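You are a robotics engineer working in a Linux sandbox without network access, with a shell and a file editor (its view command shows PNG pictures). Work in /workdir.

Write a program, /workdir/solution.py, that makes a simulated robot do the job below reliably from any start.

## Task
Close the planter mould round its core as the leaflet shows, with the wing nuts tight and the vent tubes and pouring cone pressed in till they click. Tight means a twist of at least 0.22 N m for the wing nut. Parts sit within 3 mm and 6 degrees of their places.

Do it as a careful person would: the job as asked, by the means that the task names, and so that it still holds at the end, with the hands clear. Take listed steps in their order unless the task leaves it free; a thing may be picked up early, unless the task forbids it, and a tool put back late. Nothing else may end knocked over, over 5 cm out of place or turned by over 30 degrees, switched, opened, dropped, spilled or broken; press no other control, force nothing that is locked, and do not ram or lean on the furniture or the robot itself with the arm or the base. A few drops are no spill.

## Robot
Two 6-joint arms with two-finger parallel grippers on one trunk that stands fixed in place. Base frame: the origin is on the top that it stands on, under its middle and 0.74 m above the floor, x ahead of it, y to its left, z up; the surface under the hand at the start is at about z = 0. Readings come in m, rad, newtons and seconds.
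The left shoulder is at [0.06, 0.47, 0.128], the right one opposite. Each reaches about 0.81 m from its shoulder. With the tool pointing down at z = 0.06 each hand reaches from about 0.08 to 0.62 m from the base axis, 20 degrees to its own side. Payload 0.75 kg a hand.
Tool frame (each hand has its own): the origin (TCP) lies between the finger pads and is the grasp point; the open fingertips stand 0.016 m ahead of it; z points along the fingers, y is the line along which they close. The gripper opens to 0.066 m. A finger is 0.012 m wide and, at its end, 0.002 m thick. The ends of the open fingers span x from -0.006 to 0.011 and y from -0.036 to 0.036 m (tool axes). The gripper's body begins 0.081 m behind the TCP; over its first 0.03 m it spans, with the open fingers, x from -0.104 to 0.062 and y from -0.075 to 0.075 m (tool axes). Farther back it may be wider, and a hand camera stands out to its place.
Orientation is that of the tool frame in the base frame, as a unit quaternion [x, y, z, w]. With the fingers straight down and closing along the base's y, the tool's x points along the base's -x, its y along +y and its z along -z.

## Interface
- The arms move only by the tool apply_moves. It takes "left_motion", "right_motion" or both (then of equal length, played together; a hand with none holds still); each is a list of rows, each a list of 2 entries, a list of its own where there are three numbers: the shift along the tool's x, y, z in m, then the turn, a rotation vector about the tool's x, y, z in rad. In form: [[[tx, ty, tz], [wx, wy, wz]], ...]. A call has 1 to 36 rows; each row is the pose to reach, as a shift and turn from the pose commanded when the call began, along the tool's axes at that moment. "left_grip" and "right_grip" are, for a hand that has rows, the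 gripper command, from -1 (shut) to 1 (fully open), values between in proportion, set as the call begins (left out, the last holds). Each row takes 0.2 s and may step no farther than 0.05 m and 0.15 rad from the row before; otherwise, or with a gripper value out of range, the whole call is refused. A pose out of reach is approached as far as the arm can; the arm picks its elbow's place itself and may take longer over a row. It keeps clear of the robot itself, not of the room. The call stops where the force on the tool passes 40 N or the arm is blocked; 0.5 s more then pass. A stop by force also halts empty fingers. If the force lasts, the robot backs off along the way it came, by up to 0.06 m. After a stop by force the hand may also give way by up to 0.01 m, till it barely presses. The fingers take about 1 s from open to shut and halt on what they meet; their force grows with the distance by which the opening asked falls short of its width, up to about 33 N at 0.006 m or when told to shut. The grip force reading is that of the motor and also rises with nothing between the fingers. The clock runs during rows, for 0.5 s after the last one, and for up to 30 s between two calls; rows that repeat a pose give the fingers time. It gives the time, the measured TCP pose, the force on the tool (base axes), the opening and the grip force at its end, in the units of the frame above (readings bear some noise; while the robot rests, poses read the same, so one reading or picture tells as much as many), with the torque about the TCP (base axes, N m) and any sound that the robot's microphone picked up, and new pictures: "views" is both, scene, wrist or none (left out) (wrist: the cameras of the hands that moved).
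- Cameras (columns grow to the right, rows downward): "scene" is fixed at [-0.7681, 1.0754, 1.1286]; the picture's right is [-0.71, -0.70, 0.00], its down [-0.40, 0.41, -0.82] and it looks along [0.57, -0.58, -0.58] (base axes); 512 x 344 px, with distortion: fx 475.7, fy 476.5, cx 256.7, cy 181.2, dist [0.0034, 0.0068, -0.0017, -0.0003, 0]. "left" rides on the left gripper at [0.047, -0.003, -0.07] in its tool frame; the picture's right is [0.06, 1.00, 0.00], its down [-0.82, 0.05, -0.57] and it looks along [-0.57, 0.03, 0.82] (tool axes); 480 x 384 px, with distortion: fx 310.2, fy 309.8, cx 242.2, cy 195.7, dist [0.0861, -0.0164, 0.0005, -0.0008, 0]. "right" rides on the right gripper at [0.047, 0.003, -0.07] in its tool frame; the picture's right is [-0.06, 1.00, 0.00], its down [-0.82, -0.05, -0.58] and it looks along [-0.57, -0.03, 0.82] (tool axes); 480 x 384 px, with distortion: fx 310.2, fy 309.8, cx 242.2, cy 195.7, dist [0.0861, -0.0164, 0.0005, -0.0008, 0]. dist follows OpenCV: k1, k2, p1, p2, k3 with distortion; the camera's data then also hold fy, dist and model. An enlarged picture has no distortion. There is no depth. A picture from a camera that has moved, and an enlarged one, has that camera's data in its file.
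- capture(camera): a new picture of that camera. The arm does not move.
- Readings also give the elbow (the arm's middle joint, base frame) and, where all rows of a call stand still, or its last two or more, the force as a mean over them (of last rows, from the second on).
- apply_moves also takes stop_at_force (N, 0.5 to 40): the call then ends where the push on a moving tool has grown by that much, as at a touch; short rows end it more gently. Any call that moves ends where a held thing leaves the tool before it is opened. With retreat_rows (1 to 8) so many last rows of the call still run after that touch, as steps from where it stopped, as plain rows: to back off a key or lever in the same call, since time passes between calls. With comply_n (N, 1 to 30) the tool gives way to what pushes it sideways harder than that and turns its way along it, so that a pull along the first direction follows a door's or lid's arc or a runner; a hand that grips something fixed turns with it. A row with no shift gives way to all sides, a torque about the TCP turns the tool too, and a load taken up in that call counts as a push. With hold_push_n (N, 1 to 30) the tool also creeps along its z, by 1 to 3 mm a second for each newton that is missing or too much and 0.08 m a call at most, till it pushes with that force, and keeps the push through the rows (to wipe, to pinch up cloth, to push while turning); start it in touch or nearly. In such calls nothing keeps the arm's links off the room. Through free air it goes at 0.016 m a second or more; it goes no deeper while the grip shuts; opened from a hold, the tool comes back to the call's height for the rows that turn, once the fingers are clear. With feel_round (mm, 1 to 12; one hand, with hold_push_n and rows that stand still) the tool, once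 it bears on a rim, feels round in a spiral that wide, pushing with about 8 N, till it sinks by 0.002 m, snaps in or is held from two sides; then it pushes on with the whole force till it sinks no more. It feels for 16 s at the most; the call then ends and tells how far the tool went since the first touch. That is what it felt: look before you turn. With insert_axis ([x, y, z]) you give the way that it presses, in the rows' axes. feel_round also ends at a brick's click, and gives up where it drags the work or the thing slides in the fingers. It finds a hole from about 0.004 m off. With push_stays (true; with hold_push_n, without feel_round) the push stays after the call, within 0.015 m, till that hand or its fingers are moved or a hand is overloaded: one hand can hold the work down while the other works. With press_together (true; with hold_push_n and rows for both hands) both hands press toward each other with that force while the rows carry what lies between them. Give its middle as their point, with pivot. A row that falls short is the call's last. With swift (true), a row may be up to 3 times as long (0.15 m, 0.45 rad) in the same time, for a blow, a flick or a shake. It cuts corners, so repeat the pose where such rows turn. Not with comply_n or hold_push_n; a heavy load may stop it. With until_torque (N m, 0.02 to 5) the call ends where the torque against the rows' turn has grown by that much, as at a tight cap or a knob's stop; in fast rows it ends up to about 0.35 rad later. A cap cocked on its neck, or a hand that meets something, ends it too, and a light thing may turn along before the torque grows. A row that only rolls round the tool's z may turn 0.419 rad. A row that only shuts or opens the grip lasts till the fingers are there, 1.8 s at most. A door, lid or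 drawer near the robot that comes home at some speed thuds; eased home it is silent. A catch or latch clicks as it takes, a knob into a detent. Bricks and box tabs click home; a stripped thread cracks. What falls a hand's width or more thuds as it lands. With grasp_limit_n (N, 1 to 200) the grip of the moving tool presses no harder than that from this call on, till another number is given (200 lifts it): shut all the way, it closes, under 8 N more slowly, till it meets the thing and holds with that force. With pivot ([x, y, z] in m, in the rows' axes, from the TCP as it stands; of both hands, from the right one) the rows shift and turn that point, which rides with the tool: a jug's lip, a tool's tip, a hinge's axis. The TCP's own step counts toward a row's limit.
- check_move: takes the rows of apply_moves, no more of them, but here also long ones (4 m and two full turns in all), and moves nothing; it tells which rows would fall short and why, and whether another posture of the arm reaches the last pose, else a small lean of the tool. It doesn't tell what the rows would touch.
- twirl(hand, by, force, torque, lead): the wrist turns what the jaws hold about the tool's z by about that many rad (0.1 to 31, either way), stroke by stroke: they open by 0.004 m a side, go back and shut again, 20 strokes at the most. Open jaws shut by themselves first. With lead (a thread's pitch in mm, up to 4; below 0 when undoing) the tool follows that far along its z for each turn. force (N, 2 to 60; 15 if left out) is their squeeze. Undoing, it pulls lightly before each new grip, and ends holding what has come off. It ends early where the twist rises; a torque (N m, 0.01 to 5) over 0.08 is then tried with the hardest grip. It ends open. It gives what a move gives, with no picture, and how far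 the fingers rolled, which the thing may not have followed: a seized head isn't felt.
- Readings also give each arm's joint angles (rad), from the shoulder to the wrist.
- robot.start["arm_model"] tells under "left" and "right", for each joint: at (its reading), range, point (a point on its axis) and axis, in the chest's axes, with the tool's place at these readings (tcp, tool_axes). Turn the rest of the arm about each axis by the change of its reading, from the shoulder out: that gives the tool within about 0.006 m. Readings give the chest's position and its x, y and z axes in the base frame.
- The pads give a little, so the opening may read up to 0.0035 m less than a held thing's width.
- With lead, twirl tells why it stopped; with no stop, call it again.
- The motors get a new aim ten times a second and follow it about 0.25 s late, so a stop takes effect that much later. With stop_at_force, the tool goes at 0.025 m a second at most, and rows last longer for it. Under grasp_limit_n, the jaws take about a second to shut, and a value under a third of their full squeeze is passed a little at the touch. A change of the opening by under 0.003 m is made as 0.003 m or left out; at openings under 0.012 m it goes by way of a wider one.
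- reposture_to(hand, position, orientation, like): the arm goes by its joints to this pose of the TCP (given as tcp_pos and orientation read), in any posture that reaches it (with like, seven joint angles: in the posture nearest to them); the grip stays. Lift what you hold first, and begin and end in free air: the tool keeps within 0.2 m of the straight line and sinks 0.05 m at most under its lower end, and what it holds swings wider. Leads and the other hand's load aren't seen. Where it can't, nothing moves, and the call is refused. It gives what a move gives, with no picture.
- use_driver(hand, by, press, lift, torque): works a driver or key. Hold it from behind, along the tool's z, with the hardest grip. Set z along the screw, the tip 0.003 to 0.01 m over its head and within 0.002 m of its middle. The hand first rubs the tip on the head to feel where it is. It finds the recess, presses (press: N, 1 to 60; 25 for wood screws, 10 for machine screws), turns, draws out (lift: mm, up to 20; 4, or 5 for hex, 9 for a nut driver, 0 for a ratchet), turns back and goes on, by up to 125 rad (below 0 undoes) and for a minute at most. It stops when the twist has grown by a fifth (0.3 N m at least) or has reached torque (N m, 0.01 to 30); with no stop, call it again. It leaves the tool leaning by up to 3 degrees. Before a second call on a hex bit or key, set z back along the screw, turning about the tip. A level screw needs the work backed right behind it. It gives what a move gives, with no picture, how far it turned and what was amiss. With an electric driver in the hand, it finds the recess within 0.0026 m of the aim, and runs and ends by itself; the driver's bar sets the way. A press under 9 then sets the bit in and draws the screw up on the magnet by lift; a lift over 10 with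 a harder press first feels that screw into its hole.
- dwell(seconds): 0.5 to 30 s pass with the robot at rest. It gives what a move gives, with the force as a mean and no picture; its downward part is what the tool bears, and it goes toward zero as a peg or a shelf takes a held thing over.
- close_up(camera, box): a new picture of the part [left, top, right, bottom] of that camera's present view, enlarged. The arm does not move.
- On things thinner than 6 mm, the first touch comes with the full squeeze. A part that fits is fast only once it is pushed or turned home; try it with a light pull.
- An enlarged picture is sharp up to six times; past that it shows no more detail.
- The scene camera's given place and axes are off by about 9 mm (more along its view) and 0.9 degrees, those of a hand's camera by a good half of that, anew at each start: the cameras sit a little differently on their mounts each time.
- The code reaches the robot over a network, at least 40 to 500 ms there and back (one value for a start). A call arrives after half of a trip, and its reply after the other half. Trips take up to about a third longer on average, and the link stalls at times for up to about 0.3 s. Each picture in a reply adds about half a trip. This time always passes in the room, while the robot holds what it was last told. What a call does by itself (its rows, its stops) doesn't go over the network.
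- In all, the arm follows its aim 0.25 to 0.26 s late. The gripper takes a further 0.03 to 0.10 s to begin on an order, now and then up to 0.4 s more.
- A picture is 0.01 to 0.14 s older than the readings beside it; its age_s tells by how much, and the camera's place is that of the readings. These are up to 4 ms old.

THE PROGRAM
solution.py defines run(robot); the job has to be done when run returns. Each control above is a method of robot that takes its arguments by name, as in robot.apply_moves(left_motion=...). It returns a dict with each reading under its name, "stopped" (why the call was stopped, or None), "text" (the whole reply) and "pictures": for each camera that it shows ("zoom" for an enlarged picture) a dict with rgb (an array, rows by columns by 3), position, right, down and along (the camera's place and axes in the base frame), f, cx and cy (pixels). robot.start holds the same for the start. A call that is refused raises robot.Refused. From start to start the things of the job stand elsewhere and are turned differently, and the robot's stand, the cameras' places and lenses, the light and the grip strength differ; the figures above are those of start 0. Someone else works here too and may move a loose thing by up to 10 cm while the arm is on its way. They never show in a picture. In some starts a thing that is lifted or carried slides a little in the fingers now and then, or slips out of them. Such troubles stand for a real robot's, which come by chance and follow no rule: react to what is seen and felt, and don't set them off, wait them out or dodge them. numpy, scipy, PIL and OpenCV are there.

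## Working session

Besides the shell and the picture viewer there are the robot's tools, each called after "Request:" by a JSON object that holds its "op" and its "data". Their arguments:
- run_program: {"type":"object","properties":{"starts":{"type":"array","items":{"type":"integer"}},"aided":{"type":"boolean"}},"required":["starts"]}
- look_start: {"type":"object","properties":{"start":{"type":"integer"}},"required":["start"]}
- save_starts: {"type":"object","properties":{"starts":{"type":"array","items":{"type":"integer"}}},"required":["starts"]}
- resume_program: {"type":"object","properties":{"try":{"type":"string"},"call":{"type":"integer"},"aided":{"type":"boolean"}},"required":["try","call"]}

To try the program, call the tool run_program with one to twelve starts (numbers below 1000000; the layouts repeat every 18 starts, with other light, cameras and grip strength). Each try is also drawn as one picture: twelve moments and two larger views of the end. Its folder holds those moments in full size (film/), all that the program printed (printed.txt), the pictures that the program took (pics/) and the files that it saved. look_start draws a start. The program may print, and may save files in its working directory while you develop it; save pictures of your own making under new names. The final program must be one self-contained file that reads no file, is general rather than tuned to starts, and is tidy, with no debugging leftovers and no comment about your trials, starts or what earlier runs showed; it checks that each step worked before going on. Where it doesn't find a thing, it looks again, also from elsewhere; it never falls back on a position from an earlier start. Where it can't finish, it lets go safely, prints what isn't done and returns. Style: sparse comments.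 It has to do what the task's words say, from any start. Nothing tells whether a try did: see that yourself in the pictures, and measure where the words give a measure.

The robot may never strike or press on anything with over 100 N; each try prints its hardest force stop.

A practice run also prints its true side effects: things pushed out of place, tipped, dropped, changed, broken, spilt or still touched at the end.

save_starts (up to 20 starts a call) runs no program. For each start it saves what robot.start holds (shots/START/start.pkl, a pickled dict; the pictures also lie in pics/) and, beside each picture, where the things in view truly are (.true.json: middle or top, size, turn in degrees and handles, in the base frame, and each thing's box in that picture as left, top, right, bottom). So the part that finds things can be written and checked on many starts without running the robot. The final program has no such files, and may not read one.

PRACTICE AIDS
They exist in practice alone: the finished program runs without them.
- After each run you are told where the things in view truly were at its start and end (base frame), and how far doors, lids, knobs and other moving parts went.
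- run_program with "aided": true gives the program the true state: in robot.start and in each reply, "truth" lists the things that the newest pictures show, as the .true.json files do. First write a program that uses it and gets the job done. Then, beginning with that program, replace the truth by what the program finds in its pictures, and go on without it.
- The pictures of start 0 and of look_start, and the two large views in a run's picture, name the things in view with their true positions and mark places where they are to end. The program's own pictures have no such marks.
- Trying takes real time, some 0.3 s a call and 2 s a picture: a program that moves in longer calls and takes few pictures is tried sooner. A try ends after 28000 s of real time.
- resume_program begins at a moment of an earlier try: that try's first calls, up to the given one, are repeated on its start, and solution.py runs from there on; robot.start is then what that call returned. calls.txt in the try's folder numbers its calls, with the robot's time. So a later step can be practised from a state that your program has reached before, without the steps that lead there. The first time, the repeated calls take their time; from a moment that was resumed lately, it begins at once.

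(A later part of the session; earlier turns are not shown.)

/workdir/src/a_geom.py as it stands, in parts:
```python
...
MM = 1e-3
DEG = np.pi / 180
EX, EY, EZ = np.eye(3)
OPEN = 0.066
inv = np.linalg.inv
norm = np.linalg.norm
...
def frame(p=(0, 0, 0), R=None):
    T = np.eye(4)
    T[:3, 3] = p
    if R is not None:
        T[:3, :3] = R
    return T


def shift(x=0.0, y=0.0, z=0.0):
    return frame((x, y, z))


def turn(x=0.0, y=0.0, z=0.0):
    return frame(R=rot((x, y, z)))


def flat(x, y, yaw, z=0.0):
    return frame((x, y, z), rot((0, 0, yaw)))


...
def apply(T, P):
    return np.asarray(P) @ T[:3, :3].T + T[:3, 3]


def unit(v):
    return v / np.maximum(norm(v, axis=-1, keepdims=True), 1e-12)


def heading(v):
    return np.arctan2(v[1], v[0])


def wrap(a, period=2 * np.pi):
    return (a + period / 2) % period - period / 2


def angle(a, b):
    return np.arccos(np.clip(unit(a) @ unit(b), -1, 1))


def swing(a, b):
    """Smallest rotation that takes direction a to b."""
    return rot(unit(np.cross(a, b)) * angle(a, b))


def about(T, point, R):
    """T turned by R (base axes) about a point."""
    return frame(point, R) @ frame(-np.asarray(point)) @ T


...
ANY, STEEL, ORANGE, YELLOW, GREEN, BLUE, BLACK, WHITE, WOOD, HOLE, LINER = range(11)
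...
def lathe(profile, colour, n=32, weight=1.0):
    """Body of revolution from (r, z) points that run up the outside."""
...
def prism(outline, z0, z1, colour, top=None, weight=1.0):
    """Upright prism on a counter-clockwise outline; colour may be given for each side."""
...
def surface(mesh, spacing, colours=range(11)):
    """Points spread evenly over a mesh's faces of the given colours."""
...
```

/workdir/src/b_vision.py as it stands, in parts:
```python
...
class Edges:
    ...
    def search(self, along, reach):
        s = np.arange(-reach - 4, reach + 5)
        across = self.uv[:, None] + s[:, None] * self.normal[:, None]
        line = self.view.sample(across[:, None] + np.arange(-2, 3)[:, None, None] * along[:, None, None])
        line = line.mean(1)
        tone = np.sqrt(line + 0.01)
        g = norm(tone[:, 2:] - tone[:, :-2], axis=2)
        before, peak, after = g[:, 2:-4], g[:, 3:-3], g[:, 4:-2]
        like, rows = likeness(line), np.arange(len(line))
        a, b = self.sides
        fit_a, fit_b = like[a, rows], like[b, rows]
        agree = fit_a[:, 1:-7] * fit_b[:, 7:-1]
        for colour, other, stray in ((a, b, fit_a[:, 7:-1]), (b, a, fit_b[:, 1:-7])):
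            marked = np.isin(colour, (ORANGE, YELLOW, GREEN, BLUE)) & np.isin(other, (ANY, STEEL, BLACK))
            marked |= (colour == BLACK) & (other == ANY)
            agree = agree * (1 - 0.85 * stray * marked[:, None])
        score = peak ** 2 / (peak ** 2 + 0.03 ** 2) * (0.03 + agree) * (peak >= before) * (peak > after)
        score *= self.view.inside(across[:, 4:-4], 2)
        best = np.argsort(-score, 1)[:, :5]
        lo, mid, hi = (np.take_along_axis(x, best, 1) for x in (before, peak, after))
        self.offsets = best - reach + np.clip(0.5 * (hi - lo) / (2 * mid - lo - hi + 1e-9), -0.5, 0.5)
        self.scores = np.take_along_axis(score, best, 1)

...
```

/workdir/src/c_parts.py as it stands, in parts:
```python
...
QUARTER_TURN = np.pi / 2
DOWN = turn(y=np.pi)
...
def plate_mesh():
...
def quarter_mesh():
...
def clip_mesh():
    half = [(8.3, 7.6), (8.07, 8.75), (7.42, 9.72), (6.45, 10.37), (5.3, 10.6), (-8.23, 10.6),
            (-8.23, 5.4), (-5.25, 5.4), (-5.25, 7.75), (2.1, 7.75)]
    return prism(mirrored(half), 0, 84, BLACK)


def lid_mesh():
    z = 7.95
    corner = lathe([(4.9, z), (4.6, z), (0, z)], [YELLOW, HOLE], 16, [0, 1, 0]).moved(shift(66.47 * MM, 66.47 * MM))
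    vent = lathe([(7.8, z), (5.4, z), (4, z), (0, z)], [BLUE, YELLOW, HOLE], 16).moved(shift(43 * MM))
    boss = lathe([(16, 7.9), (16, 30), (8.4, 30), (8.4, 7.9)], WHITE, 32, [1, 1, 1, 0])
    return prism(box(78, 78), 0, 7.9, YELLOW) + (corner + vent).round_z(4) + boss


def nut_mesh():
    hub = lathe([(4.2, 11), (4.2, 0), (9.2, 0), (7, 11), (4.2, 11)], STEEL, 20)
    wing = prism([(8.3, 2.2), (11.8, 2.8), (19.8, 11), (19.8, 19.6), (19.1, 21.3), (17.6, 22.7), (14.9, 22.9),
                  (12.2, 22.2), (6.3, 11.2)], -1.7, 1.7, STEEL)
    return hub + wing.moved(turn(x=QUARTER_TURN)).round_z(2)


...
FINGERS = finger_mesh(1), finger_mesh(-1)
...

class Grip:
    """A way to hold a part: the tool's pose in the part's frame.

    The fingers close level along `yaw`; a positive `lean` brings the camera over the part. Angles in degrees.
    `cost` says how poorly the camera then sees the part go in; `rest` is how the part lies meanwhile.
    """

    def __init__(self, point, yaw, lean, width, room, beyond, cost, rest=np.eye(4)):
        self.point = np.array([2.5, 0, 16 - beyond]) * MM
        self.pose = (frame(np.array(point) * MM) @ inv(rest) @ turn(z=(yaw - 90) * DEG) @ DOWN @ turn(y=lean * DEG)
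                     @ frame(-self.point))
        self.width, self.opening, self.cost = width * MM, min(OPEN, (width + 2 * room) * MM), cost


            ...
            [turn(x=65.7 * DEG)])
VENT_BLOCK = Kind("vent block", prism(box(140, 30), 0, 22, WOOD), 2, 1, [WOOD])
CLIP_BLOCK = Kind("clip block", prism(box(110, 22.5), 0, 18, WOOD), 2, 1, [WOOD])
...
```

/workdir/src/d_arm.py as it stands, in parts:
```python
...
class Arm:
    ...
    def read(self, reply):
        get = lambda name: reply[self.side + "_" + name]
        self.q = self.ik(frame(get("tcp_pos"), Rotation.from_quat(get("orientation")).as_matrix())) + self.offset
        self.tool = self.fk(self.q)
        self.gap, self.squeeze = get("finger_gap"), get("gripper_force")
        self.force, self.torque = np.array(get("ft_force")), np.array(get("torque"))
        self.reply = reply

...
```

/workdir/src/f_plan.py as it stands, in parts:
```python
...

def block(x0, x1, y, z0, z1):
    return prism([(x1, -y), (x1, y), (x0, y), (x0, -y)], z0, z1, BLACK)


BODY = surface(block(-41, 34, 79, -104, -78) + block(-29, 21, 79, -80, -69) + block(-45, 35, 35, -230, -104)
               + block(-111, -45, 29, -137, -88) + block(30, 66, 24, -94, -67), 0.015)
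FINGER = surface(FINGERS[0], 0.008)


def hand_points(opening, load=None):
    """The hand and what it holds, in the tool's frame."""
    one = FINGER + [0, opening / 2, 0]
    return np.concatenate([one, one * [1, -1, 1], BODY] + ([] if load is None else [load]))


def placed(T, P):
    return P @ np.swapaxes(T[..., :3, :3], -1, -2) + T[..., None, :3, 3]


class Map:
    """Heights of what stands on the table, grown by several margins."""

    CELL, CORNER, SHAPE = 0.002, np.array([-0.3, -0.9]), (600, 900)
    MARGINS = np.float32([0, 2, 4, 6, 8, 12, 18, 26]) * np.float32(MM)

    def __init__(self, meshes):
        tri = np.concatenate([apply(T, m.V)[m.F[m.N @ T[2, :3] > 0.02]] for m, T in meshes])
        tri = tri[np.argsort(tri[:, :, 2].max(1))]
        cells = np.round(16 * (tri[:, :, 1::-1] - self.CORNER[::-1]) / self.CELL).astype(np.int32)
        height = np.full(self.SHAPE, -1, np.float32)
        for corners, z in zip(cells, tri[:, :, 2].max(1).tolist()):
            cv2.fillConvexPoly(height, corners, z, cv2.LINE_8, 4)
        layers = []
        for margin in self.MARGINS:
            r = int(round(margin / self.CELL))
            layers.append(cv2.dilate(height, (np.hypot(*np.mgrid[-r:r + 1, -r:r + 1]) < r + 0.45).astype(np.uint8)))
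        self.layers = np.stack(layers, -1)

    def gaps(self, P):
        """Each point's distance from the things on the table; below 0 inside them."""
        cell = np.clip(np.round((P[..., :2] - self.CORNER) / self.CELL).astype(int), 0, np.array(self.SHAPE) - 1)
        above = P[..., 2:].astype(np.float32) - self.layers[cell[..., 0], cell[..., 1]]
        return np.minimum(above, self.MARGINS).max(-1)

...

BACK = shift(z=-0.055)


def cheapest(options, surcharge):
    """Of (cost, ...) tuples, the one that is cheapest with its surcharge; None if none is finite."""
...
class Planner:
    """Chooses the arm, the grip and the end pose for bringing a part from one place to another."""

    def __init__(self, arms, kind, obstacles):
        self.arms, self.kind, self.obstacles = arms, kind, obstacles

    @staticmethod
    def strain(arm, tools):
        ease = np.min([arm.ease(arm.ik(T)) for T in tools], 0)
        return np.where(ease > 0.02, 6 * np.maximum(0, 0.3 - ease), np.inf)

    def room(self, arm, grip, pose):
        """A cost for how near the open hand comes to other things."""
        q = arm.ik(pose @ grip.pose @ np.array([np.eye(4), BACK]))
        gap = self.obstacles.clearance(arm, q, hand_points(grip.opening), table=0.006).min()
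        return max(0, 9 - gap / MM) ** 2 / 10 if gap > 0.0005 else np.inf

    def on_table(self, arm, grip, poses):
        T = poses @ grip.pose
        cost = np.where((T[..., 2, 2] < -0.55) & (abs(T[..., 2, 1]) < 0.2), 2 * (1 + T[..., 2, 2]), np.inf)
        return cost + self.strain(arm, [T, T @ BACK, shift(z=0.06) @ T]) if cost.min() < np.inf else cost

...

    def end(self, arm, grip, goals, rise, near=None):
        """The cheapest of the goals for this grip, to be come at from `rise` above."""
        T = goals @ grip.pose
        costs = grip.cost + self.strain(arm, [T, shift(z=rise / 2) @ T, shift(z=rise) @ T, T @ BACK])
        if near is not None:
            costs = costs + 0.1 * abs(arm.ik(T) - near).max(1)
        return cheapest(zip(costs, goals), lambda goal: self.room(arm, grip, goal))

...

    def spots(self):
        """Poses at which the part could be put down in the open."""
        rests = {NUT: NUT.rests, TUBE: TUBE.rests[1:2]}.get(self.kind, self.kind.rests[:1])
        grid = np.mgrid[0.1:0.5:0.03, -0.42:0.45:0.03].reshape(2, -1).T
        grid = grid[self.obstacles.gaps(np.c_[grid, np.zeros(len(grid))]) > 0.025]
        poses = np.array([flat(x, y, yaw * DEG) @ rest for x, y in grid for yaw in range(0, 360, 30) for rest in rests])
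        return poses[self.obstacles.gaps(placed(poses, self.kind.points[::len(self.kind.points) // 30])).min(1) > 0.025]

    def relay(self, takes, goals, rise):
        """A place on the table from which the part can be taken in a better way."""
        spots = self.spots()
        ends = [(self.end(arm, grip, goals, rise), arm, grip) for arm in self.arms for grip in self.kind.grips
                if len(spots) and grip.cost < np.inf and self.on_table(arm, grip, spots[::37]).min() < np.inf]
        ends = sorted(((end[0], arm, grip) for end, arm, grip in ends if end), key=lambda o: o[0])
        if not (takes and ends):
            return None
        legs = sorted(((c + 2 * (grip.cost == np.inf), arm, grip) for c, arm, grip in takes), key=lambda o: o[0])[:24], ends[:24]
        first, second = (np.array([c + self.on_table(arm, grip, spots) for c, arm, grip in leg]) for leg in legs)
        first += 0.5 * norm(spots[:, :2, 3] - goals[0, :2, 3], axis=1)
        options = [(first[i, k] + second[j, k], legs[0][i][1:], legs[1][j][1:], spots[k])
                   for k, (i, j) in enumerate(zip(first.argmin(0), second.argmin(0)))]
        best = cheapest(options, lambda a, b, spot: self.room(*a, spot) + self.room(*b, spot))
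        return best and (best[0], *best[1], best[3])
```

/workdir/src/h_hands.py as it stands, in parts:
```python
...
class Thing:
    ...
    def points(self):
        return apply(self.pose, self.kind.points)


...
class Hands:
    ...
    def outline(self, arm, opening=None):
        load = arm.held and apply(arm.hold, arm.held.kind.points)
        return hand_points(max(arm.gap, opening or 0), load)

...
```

```bash
cd /workdir; rm -rf src_old; cp -r src src_old; cat > tmp/ed.py <<'EOF'
import re
def sub(path,old,new,count=1):
    s=open('/workdir/src/'+path).read()
    assert s.count(old)>=1,(path,old[:60])
    assert count!=1 or s.count(old)==1,('many',path,old[:60])
    open('/workdir/src/'+path,'w').write(s.replace(old,new))
def between(path,a,b,new):
    """replaces from the start of a up to the start of b (or the end)"""
    s=open('/workdir/src/'+path).read()
    assert s.count(a)==1,(path,a,s.count(a))
    i=s.index(a); j=s.index(b,i+1) if b else len(s)
    open('/workdir/src/'+path,'w').write(s[:i]+new+s[j:])
EOF
cat > tmp/e1.py <<'EOF'
from ed import *
# geometry
sub('a_geom.py','''def unit(v):''','''def placed(T, P):
    """The points at each of several poses."""
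    return P @ np.swapaxes(T[..., :3, :3], -1, -2) + T[..., None, :3, 3]


def unit(v):''')
sub('f_plan.py','''def placed(T, P):
    return P @ np.swapaxes(T[..., :3, :3], -1, -2) + T[..., None, :3, 3]


''','')
# tubes mirror the lid
sub('b_vision.py','''        fit_a, fit_b = like[a, rows], like[b, rows]
''','''        # The glossy tubes mirror the lid along their outline.
        fit_a, fit_b = (np.where(((own == BLUE) & (other == YELLOW))[:, None], 1 - like[YELLOW], like[own, rows])
                        for own, other in ((a, b), (b, a)))
''')
between('c_parts.py','class Grip:','VENT_BLOCK = ','''def block(x0, x1, y, z0, z1):
    return prism([(x1, -y), (x1, y), (x0, y), (x0, -y)], z0, z1, BLACK)


BODY = (block(-41, 34, 79, -104, -78) + block(-29, 21, 79, -80, -69) + block(-45, 35, 35, -230, -104)
        + block(-111, -45, 29, -137, -88) + block(30, 66, 24, -94, -67))
UPRIGHT, ON_ITS_SIDE = np.eye(4), turn(x=QUARTER_TURN)


class Grip:
    """A way to hold a part: the tool's pose in the part's frame.

    The fingers close level along `yaw`; a positive `lean` brings the camera over the part. Angles in degrees.
    `cost` says how poorly the camera then sees the part go in; `rest` is how the part lies meanwhile;
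    `give` is how far the opening may read under the width.
    """

    def __init__(self, point, yaw, lean, width, room, beyond, cost, rest=UPRIGHT, give=4.5):
        self.point = np.array([2.5, 0, 16 - beyond]) * MM
        self.pose = (frame(np.array(point) * MM) @ inv(rest) @ turn(z=(yaw - 90) * DEG) @ DOWN @ turn(y=lean * DEG)
                     @ frame(-self.point))
        self.width, self.least, self.cost = width * MM, (width - give) * MM, cost
        self.opening = min(OPEN, (width + 2 * room) * MM)
        corners = np.r_[FINGERS[0].V + [0, self.opening / 2, 0], FINGERS[1].V - [0, self.opening / 2, 0], BODY.V]
        self.tips, self.bulk = corners[corners[:, 2] > 0], corners[corners[:, 2] < 0]

    def dip(self, T):
        """How far the open fingertips would reach into the table."""
        return np.maximum(0, 0.5 * MM - placed(T, self.tips)[..., 2].min(-1))


def pinches(point, yaws, leans, width, room, beyond, **more):
    return [Grip(point, yaw, lean, width, room, beyond, cost, **more) for yaw in yaws for lean, cost in leans.items()]


def quarter_grips():
    """By the top of the wall; and, to stand it up, across a corner or by a flange."""
    def at(r, a, z):
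        return r * np.cos(a * DEG), r * np.sin(a * DEG), z

    costs = {(0, 0): 0, (0, 15): 0.2, (15, 0): 0.5, (15, 15): 0.3, (15, 28): 1.2, (28, 15): 1.5, (28, 28): 2,
             (-15, 0): 1.5, (-15, -10): 2.5, (-30, 0): 8}
    grips = [Grip(at(58.5, a, 77), a + flip, lean, 7, 5, 4, cost)
             for (lean, aside), cost in costs.items() for a, flip in ((-aside, 0), (aside, 180))]
    for side in (1, -1):
        for lean in (55, 65, 75, -55, -65, -75):
            turned = np.sign(lean) * 90
            grips.append(Grip(at(69.4, 45 * side, 55), 135 * side + turned, lean, 28.8, 5, 5, np.inf))
            grips.append(Grip(at(81, 42.7 * side, 55), 45 * side + turned, lean, 6.5, 4, 8, np.inf))
    return grips


class Kind:
    """order: how many turns about z look the same (0: all); clue: what marks it in a picture;
    laid: how it can lie besides upright; fallen: how else it may end up; stands: how it is put down, at what cost."""

    def __init__(self, name, mesh, order, count, clue, grips=(), laid=(), fallen=(), stands=((0, UPRIGHT),)):
        self.name, self.mesh, self.order, self.count, self.clue = name, mesh, order, count, clue
        self.grips, self.points = list(grips), surface(mesh, 0.007)
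        self.marks = surface(mesh, 0.003, range(11) if STEEL in clue else clue)
        self.centre = (mesh.V.min(0) + mesh.V.max(0)) / 2
        self.size = np.ptp(mesh.V, axis=0)
        self.rests, self.fallen = [self.resting(T) for T in (UPRIGHT, *laid)], [self.resting(T) for T in fallen]
        self.stands = [(cost, self.resting(T)) for cost, T in stands]
        self.flips = [UPRIGHT]

    def resting(self, T):
        return shift(*-apply(T, self.centre)[:2], -apply(T, self.mesh.V)[:, 2].min()) @ T

    def turned(self, pose, by):
        """The pose that looks the same and is turned about its own axis by about that much."""
        step = 2 * np.pi / (self.order or 1000)
        return pose @ turn(z=step * np.round(by / step))

    def nearest(self, pose, like):
        """Of the poses that look the same, the one that is nearest to another."""
        pose = max((pose @ flip for flip in self.flips), key=lambda T: T[:3, 2] @ like[:3, 2])
        return self.turned(pose, heading((inv(pose) @ like)[:, 0]))

    def differ(self, a, b):
        """How far the thing's points lie apart at two poses, at most."""
        P = self.points[::10]
        return norm(apply(inv(a) @ self.nearest(b, a), P) - P, axis=1).max()

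    def settled(self, pose, like):
        """A fitted pose, put exactly at the rest that it is close to."""
        pose = self.nearest(pose, like)
        if not self.order and abs(pose[2, 2]) < 0.9:
            pose = self.turned(pose, wrap(heading(pose[2]) - QUARTER_TURN, np.pi))
        ups = [T[:3, :3] @ rest[2, :3] for rest in self.rests + self.fallen for flip in self.flips
               for T in (pose @ flip, self.turned(pose @ flip, np.pi))]
        up = max(ups, key=lambda v: v[2])
        return about(pose, apply(pose, self.centre), swing(up, EZ)) if angle(up, EZ) < 6 * DEG else pose


ROUND = range(0, 360, 20)
MILD = {0: 0, 15: 0.2, 30: 0.8, -15: 1, -30: 3}
SIDEWAYS = {90: 0.3, 75: 0, 60: 0, 50: 0.3, 40: 1, -40: 8, -50: 8, -60: 8, -75: 8, -90: 8}
STEEP = {45: 1.5, 60: 2, -45: 5, -60: 6}
ASKEW = -30, 0, 30, 150, 180, 210
RELAY_ONLY = dict.fromkeys(range(-45, 46, 15), np.inf)
FROM_BELOW = dict.fromkeys((105, 120, -105, -120), np.inf)
ON_ITS_WINGS, ON_ITS_RIM = turn(x=121 * DEG), turn(x=65.7 * DEG)

PLATE = Kind("plate", plate_mesh(), 4, 1, [ORANGE])
CORE = Kind("core", lathe([(0, 0), (28.4, 0), (26, 66), (23.5, 69), (0, 69)], GREEN, 32), 0, 1, [GREEN],
            pinches((0, 0, 54), ROUND, MILD, 53, 7, 4) + pinches((0, 0, 54), (0, 180), STEEP, 53, 7, 5),
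            fallen=[turn(x=92 * DEG)], stands=[(0, UPRIGHT), (3, turn(x=92 * DEG))])
QUARTER = Kind("quarter", quarter_mesh(), 1, 4, [ORANGE, YELLOW], quarter_grips(),
               fallen=[turn(y=102.4 * DEG), turn(y=-QUARTER_TURN)])
CLIP = Kind("clip", clip_mesh(), 1, 4, [BLACK],
            pinches((0, 0, 73), (90, 270), {0: 0, 15: 0, 30: 0.5, 45: 1, 60: 2, -15: 3, -30: 8, -45: 8}, 21.2, 5, 4)
            + pinches((0, 0, 73), (0, 180), {0: 1, 15: 1, 30: 1.5, 45: 2, 60: 3, -45: 8}, 16.5, 5, 4)
            + pinches((0, 0, 42), (90, 270), dict.fromkeys((90, -90), np.inf), 21.2, 5, 4)
            + pinches((0, 0, 42), (0, 180), dict.fromkeys((90, -90), np.inf), 16.5, 5, 4),
            fallen=[turn(y=QUARTER_TURN), turn(y=-QUARTER_TURN), ON_ITS_SIDE],
            stands=[(1, UPRIGHT)] + [(0, turn(*v)) for v in np.array([EX, -EX, EY, -EY]) * QUARTER_TURN])
LID = Kind("lid", lid_mesh(), 4, 1, [YELLOW], pinches((0, 0, 18), ROUND, MILD, 32, 8, 4))
NUT = Kind("wing nut", nut_mesh(), 2, 4, [STEEL],
           pinches((0, 0, 15), (0, 180), {**SIDEWAYS, **MILD, **FROM_BELOW}, 39.6, 6, 5)
           + pinches((0, 0, 6), (70, 90, 110, 250, 270, 290), RELAY_ONLY, 16, 6, 3, rest=ON_ITS_SIDE, give=7),
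           [ON_ITS_SIDE], [ON_ITS_WINGS] + [ON_ITS_SIDE @ turn(z=roll * DEG) for roll in (-22, 22)],
           [(0, UPRIGHT), (1.5, ON_ITS_WINGS), (1.5, ON_ITS_WINGS @ turn(z=np.pi))])
TUBE = Kind("vent tube", lathe([(3, 10), (3, 0), (3.01, 0), (3.75, 1.5), (3.75, 7.07), (6.35, 7.07), (6.35, 49),
                                (4, 49), (4, 30)], BLUE, 20, [0, 0.3, 1, 1, 1, 1, 1, 0.3, 0]), 0, 4, [BLUE],
            pinches((0, 0, 36), (0, 180), SIDEWAYS, 12.7, 7, 3.5) + pinches((0, 0, 40), ROUND, MILD, 12.7, 7, 3.5)
            + sum((pinches((0, 0, z), ASKEW, RELAY_ONLY, 12.7, 8, 3.5, rest=ON_ITS_SIDE) for z in (17, 39)), [])
            + sum((pinches((x, 0, 24.5), (90, 270), RELAY_ONLY, 49, 6, 2, rest=ON_ITS_SIDE) for x in (-4, 0, 4)), []),
            [ON_ITS_SIDE], stands=[(0, ON_ITS_SIDE), (0, ON_ITS_SIDE @ turn(z=np.pi))])
CONE = Kind("pouring cone", lathe([(0, 0), (7, 0), (8.26, 2), (8.26, 15.4), (14.05, 15.4), (14.05, 19.5), (26, 41.2),
                                   (26, 55.2), (24.3, 55.2), (24.3, 41.2), (5, 19.5)], WHITE, 32,
                                  [0, 1, 1, 1, 1, 1, 1, 1, 1, 0, 0]), 0, 1, [STEEL],
            pinches((0, 0, 46), ROUND, MILD, 52, 7, 3, give=10)
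            + pinches((0, 0, 48), (0, 180), {**STEEP, **FROM_BELOW}, 52, 7, 4, give=10),
            [ON_ITS_RIM], [DOWN], [(0, UPRIGHT), (1, ON_ITS_RIM), (1, ON_ITS_RIM @ turn(z=np.pi))])
CLIP.flips.append(shift(z=0.084) @ turn(x=np.pi))
''')
between('f_plan.py','def block(','class Map:','''FINGER_POINTS, BODY_POINTS = surface(FINGERS[0], 0.008), surface(BODY, 0.015)


def hand_points(opening, load=None):
    """The hand and what it holds, in the tool's frame."""
    one = FINGER_POINTS + [0, opening / 2, 0]
    return np.concatenate([one, one * [1, -1, 1], BODY_POINTS] + ([] if load is None else [load]))


''')
between('f_plan.py','    def __init__(self, arms, kind, obstacles):','    @staticmethod','''    def __init__(self, arms, kind, obstacles, shelf=()):
        self.arms, self.kind, self.obstacles, self.shelf = arms, kind, obstacles, list(shelf)

''')
sub('f_plan.py','table=0.006','table=0.02')
between('f_plan.py','    def on_table(','    def end(','''    def at_rest(self, arm, grip, poses):
        """The cost of taking the part, or of putting it down, at each of the poses."""
        T = poses @ grip.pose
        dip, low = grip.dip(T), (T[:, 2, :3] @ grip.bulk.T).min(1) + T[:, 2, 3]
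        ok = (low > 0.004) & (dip < 0.004) & (T[:, 2, 2] < 0.1)
        cost = 2 * (1 + T[:, 2, 2]) + 2 * abs(T[:, 2, 1]) + 400 * dip + 200 * np.maximum(0, 0.012 - low)
        cost[~ok], T = np.inf, T[ok]
        if ok.any():
            cost[ok] += self.strain(arm, [T, T @ BACK, shift(z=0.06) @ T])
        return cost

    def take(self, arm, grip, pose):
        cost = self.at_rest(arm, grip, pose[None])[0]
        return cost + self.room(arm, grip, pose) if cost < np.inf else cost

    def takes(self, pose, failed=()):
        options = [(self.take(arm, grip, pose) + 2 * failed.count(grip), arm, grip)
                   for arm in self.arms for grip in self.kind.grips]
        return sorted((o for o in options if o[0] < np.inf), key=lambda o: o[0])

''')
between('f_plan.py','    def spots(',None,'''    def spots(self):
        """Poses at which the part could be put down, and a cost for each."""
        grid = np.mgrid[0.12:0.53:0.035, -0.42:0.45:0.035].reshape(2, -1).T
        grid = grid[self.obstacles.gaps(np.c_[grid, np.zeros(len(grid))]) > 0.025]
        ground = np.array([flat(x, y, yaw * DEG) for x, y in grid for yaw in range(0, 360, 30)])
        poses = np.concatenate([ground @ rest for _, rest in self.kind.stands])
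        gap = self.obstacles.gaps(placed(poses, self.kind.points[::len(self.kind.points) // 30]) * [1, 1, 0]).min(1)
        costs = np.repeat([cost for cost, _ in self.kind.stands], len(ground)) + 100 * (0.026 - gap)
        return np.array(list(poses[gap > 0.01]) + self.shelf), np.r_[costs[gap > 0.01], [0.5] * len(self.shelf)]

    def relay(self, takes, goals, rise):
        """A spot from which the part can be taken in a better way, if need be after one more such stop."""
        spots, stop = self.spots()
        if not (takes and len(spots)):
            return None
        stop += 0.5 * norm(spots[:, :2, 3] - goals[0, :2, 3], axis=1)
        hands = [(arm, grip) for arm in self.arms for grip in self.kind.grips]
        at = np.array([self.at_rest(*hand, spots) for hand in hands])
        ends = [row.min() + hand[1].cost < np.inf and self.end(*hand, goals, rise) for hand, row in zip(hands, at)]
        ends = np.array([end[0] if end else np.inf for end in ends])
        onward = np.minimum(ends, RELAY + (at + stop + (at + ends[:, None]).min(0)).min(1))
        first = np.array([c + 2 * (grip.cost == np.inf) + at[hands.index((arm, grip))] for c, arm, grip in takes])
        second = at + onward[:, None]
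        options = [(first[i, k] + stop[k] + second[j, k], takes[i][1:], hands[j], spots[k])
                   for k, (i, j) in enumerate(zip(first.argmin(0), second.argmin(0)))]
        best = cheapest(options, lambda a, b, spot: self.room(*a, spot) + self.room(*b, spot))
        return best and (best[0] + RELAY, *best[1], best[3])
''')
sub('f_plan.py','BACK = shift(z=-0.055)\n','BACK = shift(z=-0.055)\nRELAY = 3           # the cost of putting a part down on its way\n')
EOF
cd tmp && python e1.py; cd ..; cat dev/t_plan.py; cat dev/t_take.py; ls shots | head -30 | tr '\n' ' '; ls ck | tr '\n' ' '
```

```text
from lab import *
import lab
os.chdir('/workdir/tmp'); lab.say=lambda *a:None
def mock(job,log):
    def go(arm,q,opening=None):
        path,gap=route(arm,q,job.map(),job.outline(arm,opening))
        if gap<.004: log.append('GAP%.0f %s %s->%s'%(gap*1e3,arm.side[0],np.round(arm.q,1),np.round(q,1)))
        arm.q=q; arm.tool=arm.fk(q); arm.gap=opening or arm.gap
    job.go=go
def jump(arm,T): arm.q=arm.ik(T); arm.tool=arm.fk(arm.q)
for d in sys.argv[1:]:
    f='/workdir/tmp/stock_%s.pkl'%d
    if not os.path.exists(f):
        old,(shots,close,cal,leaf),tr=pickle.load(open('/workdir/runs/%s/data.pkl'%d,'rb'))
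        job=Job.__new__(Job); job.__dict__.update(old.__dict__); job.last_seen={}; job.plate.done=False
        job.leaflet=[(LEAFLET.mesh,shift(x,y)@leaf) for x in (-0.012,0) for y in (-0.02,0.02)]
        Job.survey=lambda *a:[]
        job.take_stock([LID,QUARTER,CORE],shots)
        for e in (8*MM,4*MM): job.calibrate_on_all(cal,shots+close,e)
        job.take_stock([VENT_BLOCK,CLIP_BLOCK,CLIP,TUBE,CONE,NUT],shots); job.fixtures=job.leaflet
        pickle.dump(job,open(f,'wb'))
    job=pickle.load(open(f,'rb')); job.fixtures=[(LEAFLET.mesh,T) for m,T in job.fixtures]; log=[]; mock(job,log); t0=time.time()
    for kind,rise,top in ((CORE,.04,.032),(QUARTER,.12,.105),(CLIP,.09,.103),(LID,.04,.032),(NUT,.03,.024),(TUBE,.03,.02),(CONE,.05,.03)):
        log.append('|'+kind.name[:4]+('(-%d)'%job.missing(kind) if job.missing(kind) else ''))
        for _ in range(kind.count-job.missing(kind)):
            lift=shift(z=.025 if kind is CLIP else 0); costs=[]
            Job.note=lambda self,w,*a: costs.append(a[0][0]) if w=='plans' else None
            try:
              for k in range(3):
                thing,arm,grip,goal,spot=job.plan(kind,job.plate.pose@np.array([s@lift for s in job.open_seats(kind)]),rise,k<2)
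                job.travel(arm,thing.pose@grip.pose@BACK,grip.opening); jump(arm,shift(z=.03)@thing.pose@grip.pose); arm.held=thing; arm.hold=inv(grip.pose); arm.gap=grip.width
                if spot is None: break
                job.travel(arm,shift(z=.015)@spot@grip.pose); thing.pose=spot; arm.held=None; jump(arm,spot@grip.pose@BACK); log.append('relay'+arm.side[0])
              thing.seat=inv(job.plate.pose)@goal@inv(lift); job.travel(arm,job.plate.pose@thing.seat@shift(z=top)@grip.pose)
            except Trouble as t:
                th=[x for x in job.things if x.kind is kind and x.seat is None]; pl=Planner(job.arms,kind,job.map(th[:1])); G=job.plate.pose@np.array(job.open_seats(kind))
                ends=[(pl.end(a,g,G,rise),a,g) for a in job.arms for g in kind.grips]; ends=[(a.side[0],round(e[0],1),round(g.pose[2,2],2)) for e,a,g in ends if e and g.pose[2,2]>-.8]
                log.append('TROUBLE takes %s at %s ends %s goal %s'%([len(pl.takes(x.pose)) for x in th],[np.round(x.centre(),2) for x in th],len(ends),np.round(G[0,:2,3],2))); break
            arm.held=None; thing.pose=job.plate.pose@thing.seat; thing.done=True; jump(arm,goal@grip.pose@BACK); log.append('%s%.1f'%(arm.side[0],costs[-1]))
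            if kind in (NUT,TUBE):
                arm,q=job.from_above(thing,*((.011,.05) if kind is NUT else (.0365,.027))); job.travel(arm,arm.fk(q)@BACK)
                e=min(arm.ease(np.r_[q[:5],r]) for r in ((-1.85,0,2.4) if kind is NUT else q[5:]))
                if e<.05: log.append('EASE%.2f'%e)
    print(d,' '.join(log),'%.0fs'%(time.time()-t0),flush=True)
from lab import *
os.chdir('/workdir/tmp'); ims=[]
for f in sorted(glob.glob('stock_*.pkl')):
    job=pickle.load(open(f,'rb'))
    job.fixtures=[(LEAFLET.mesh,T) for m,T in job.fixtures]
    for t in job.things:
        if t.kind in (NUT,TUBE,CONE):
            pl=Planner(job.arms,t.kind,job.map([t]+[x for x in job.things if x.kind in (LID,CORE,QUARTER,CLIP)]))
            if pl.takes(t.pose): continue
            rows=[]
            for arm in job.arms:
                for g in t.kind.grips:
                    T=t.pose@g.pose
                    if T[2,2]<-.55 and abs(T[2,1])<.2:
                        q=arm.ik(np.array([T,T@BACK,shift(z=.06)@T])); e=arm.ease(q).min(); gap=pl.obstacles.clearance(arm,q[:2],hand_points(g.opening),.006).min()
                        e>-.19 and rows.append((min(e*50,gap*1e3),arm.side[0],round(e,2),round(gap*1e3),round(T[2,2],2),g.width,np.round(q[0],1).tolist()))
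            rows.sort(reverse=True); print(len(ims),f[10:-4],t.kind.name,np.round(t.centre(),2),[tuple(map(lambda x:x.item() if hasattr(x,'item') else x,r[1:])) for r in rows[:1]])
            im=cv2.imread('top_%s.png'%f[6:-4]); G=np.mgrid[.72:-.08:-.001,.66:-.66:-.001].transpose(1,2,0)
            for z,c in ((0,(0,0,255)),(.1,(255,0,255))):
                m=(pl.obstacles.gaps(np.dstack([G,np.full(G.shape[:2],z)]))<=0).astype(np.uint8); im[m>cv2.erode(m,np.ones((3,3)))]=c
            u,v=int((.66-t.centre()[1])*1e3),int((.72-t.centre()[0])*1e3); im=np.pad(im,((120,120),(120,120),(0,0))); ims.append(im[v:v+240,u:u+240].copy())
montage(ims,6,'m.png')
0 1 10 103 11 12 13 14 15 16 17 2 207 22 3 31 4 40 48 5 6 7 8 9 c1_14.pkl c2_14.pkl c3_14.pkl c3in_14.pkl c4_14.pkl cal14.pkl core14.pkl k1_14.pkl lid_14.pkl n1_14.pkl n2_14.pkl n3_14.pkl n4_14.pkl q1_14.pkl q2_14.pkl q4_14.pkl t1_14.pkl t2_14.pkl 
```

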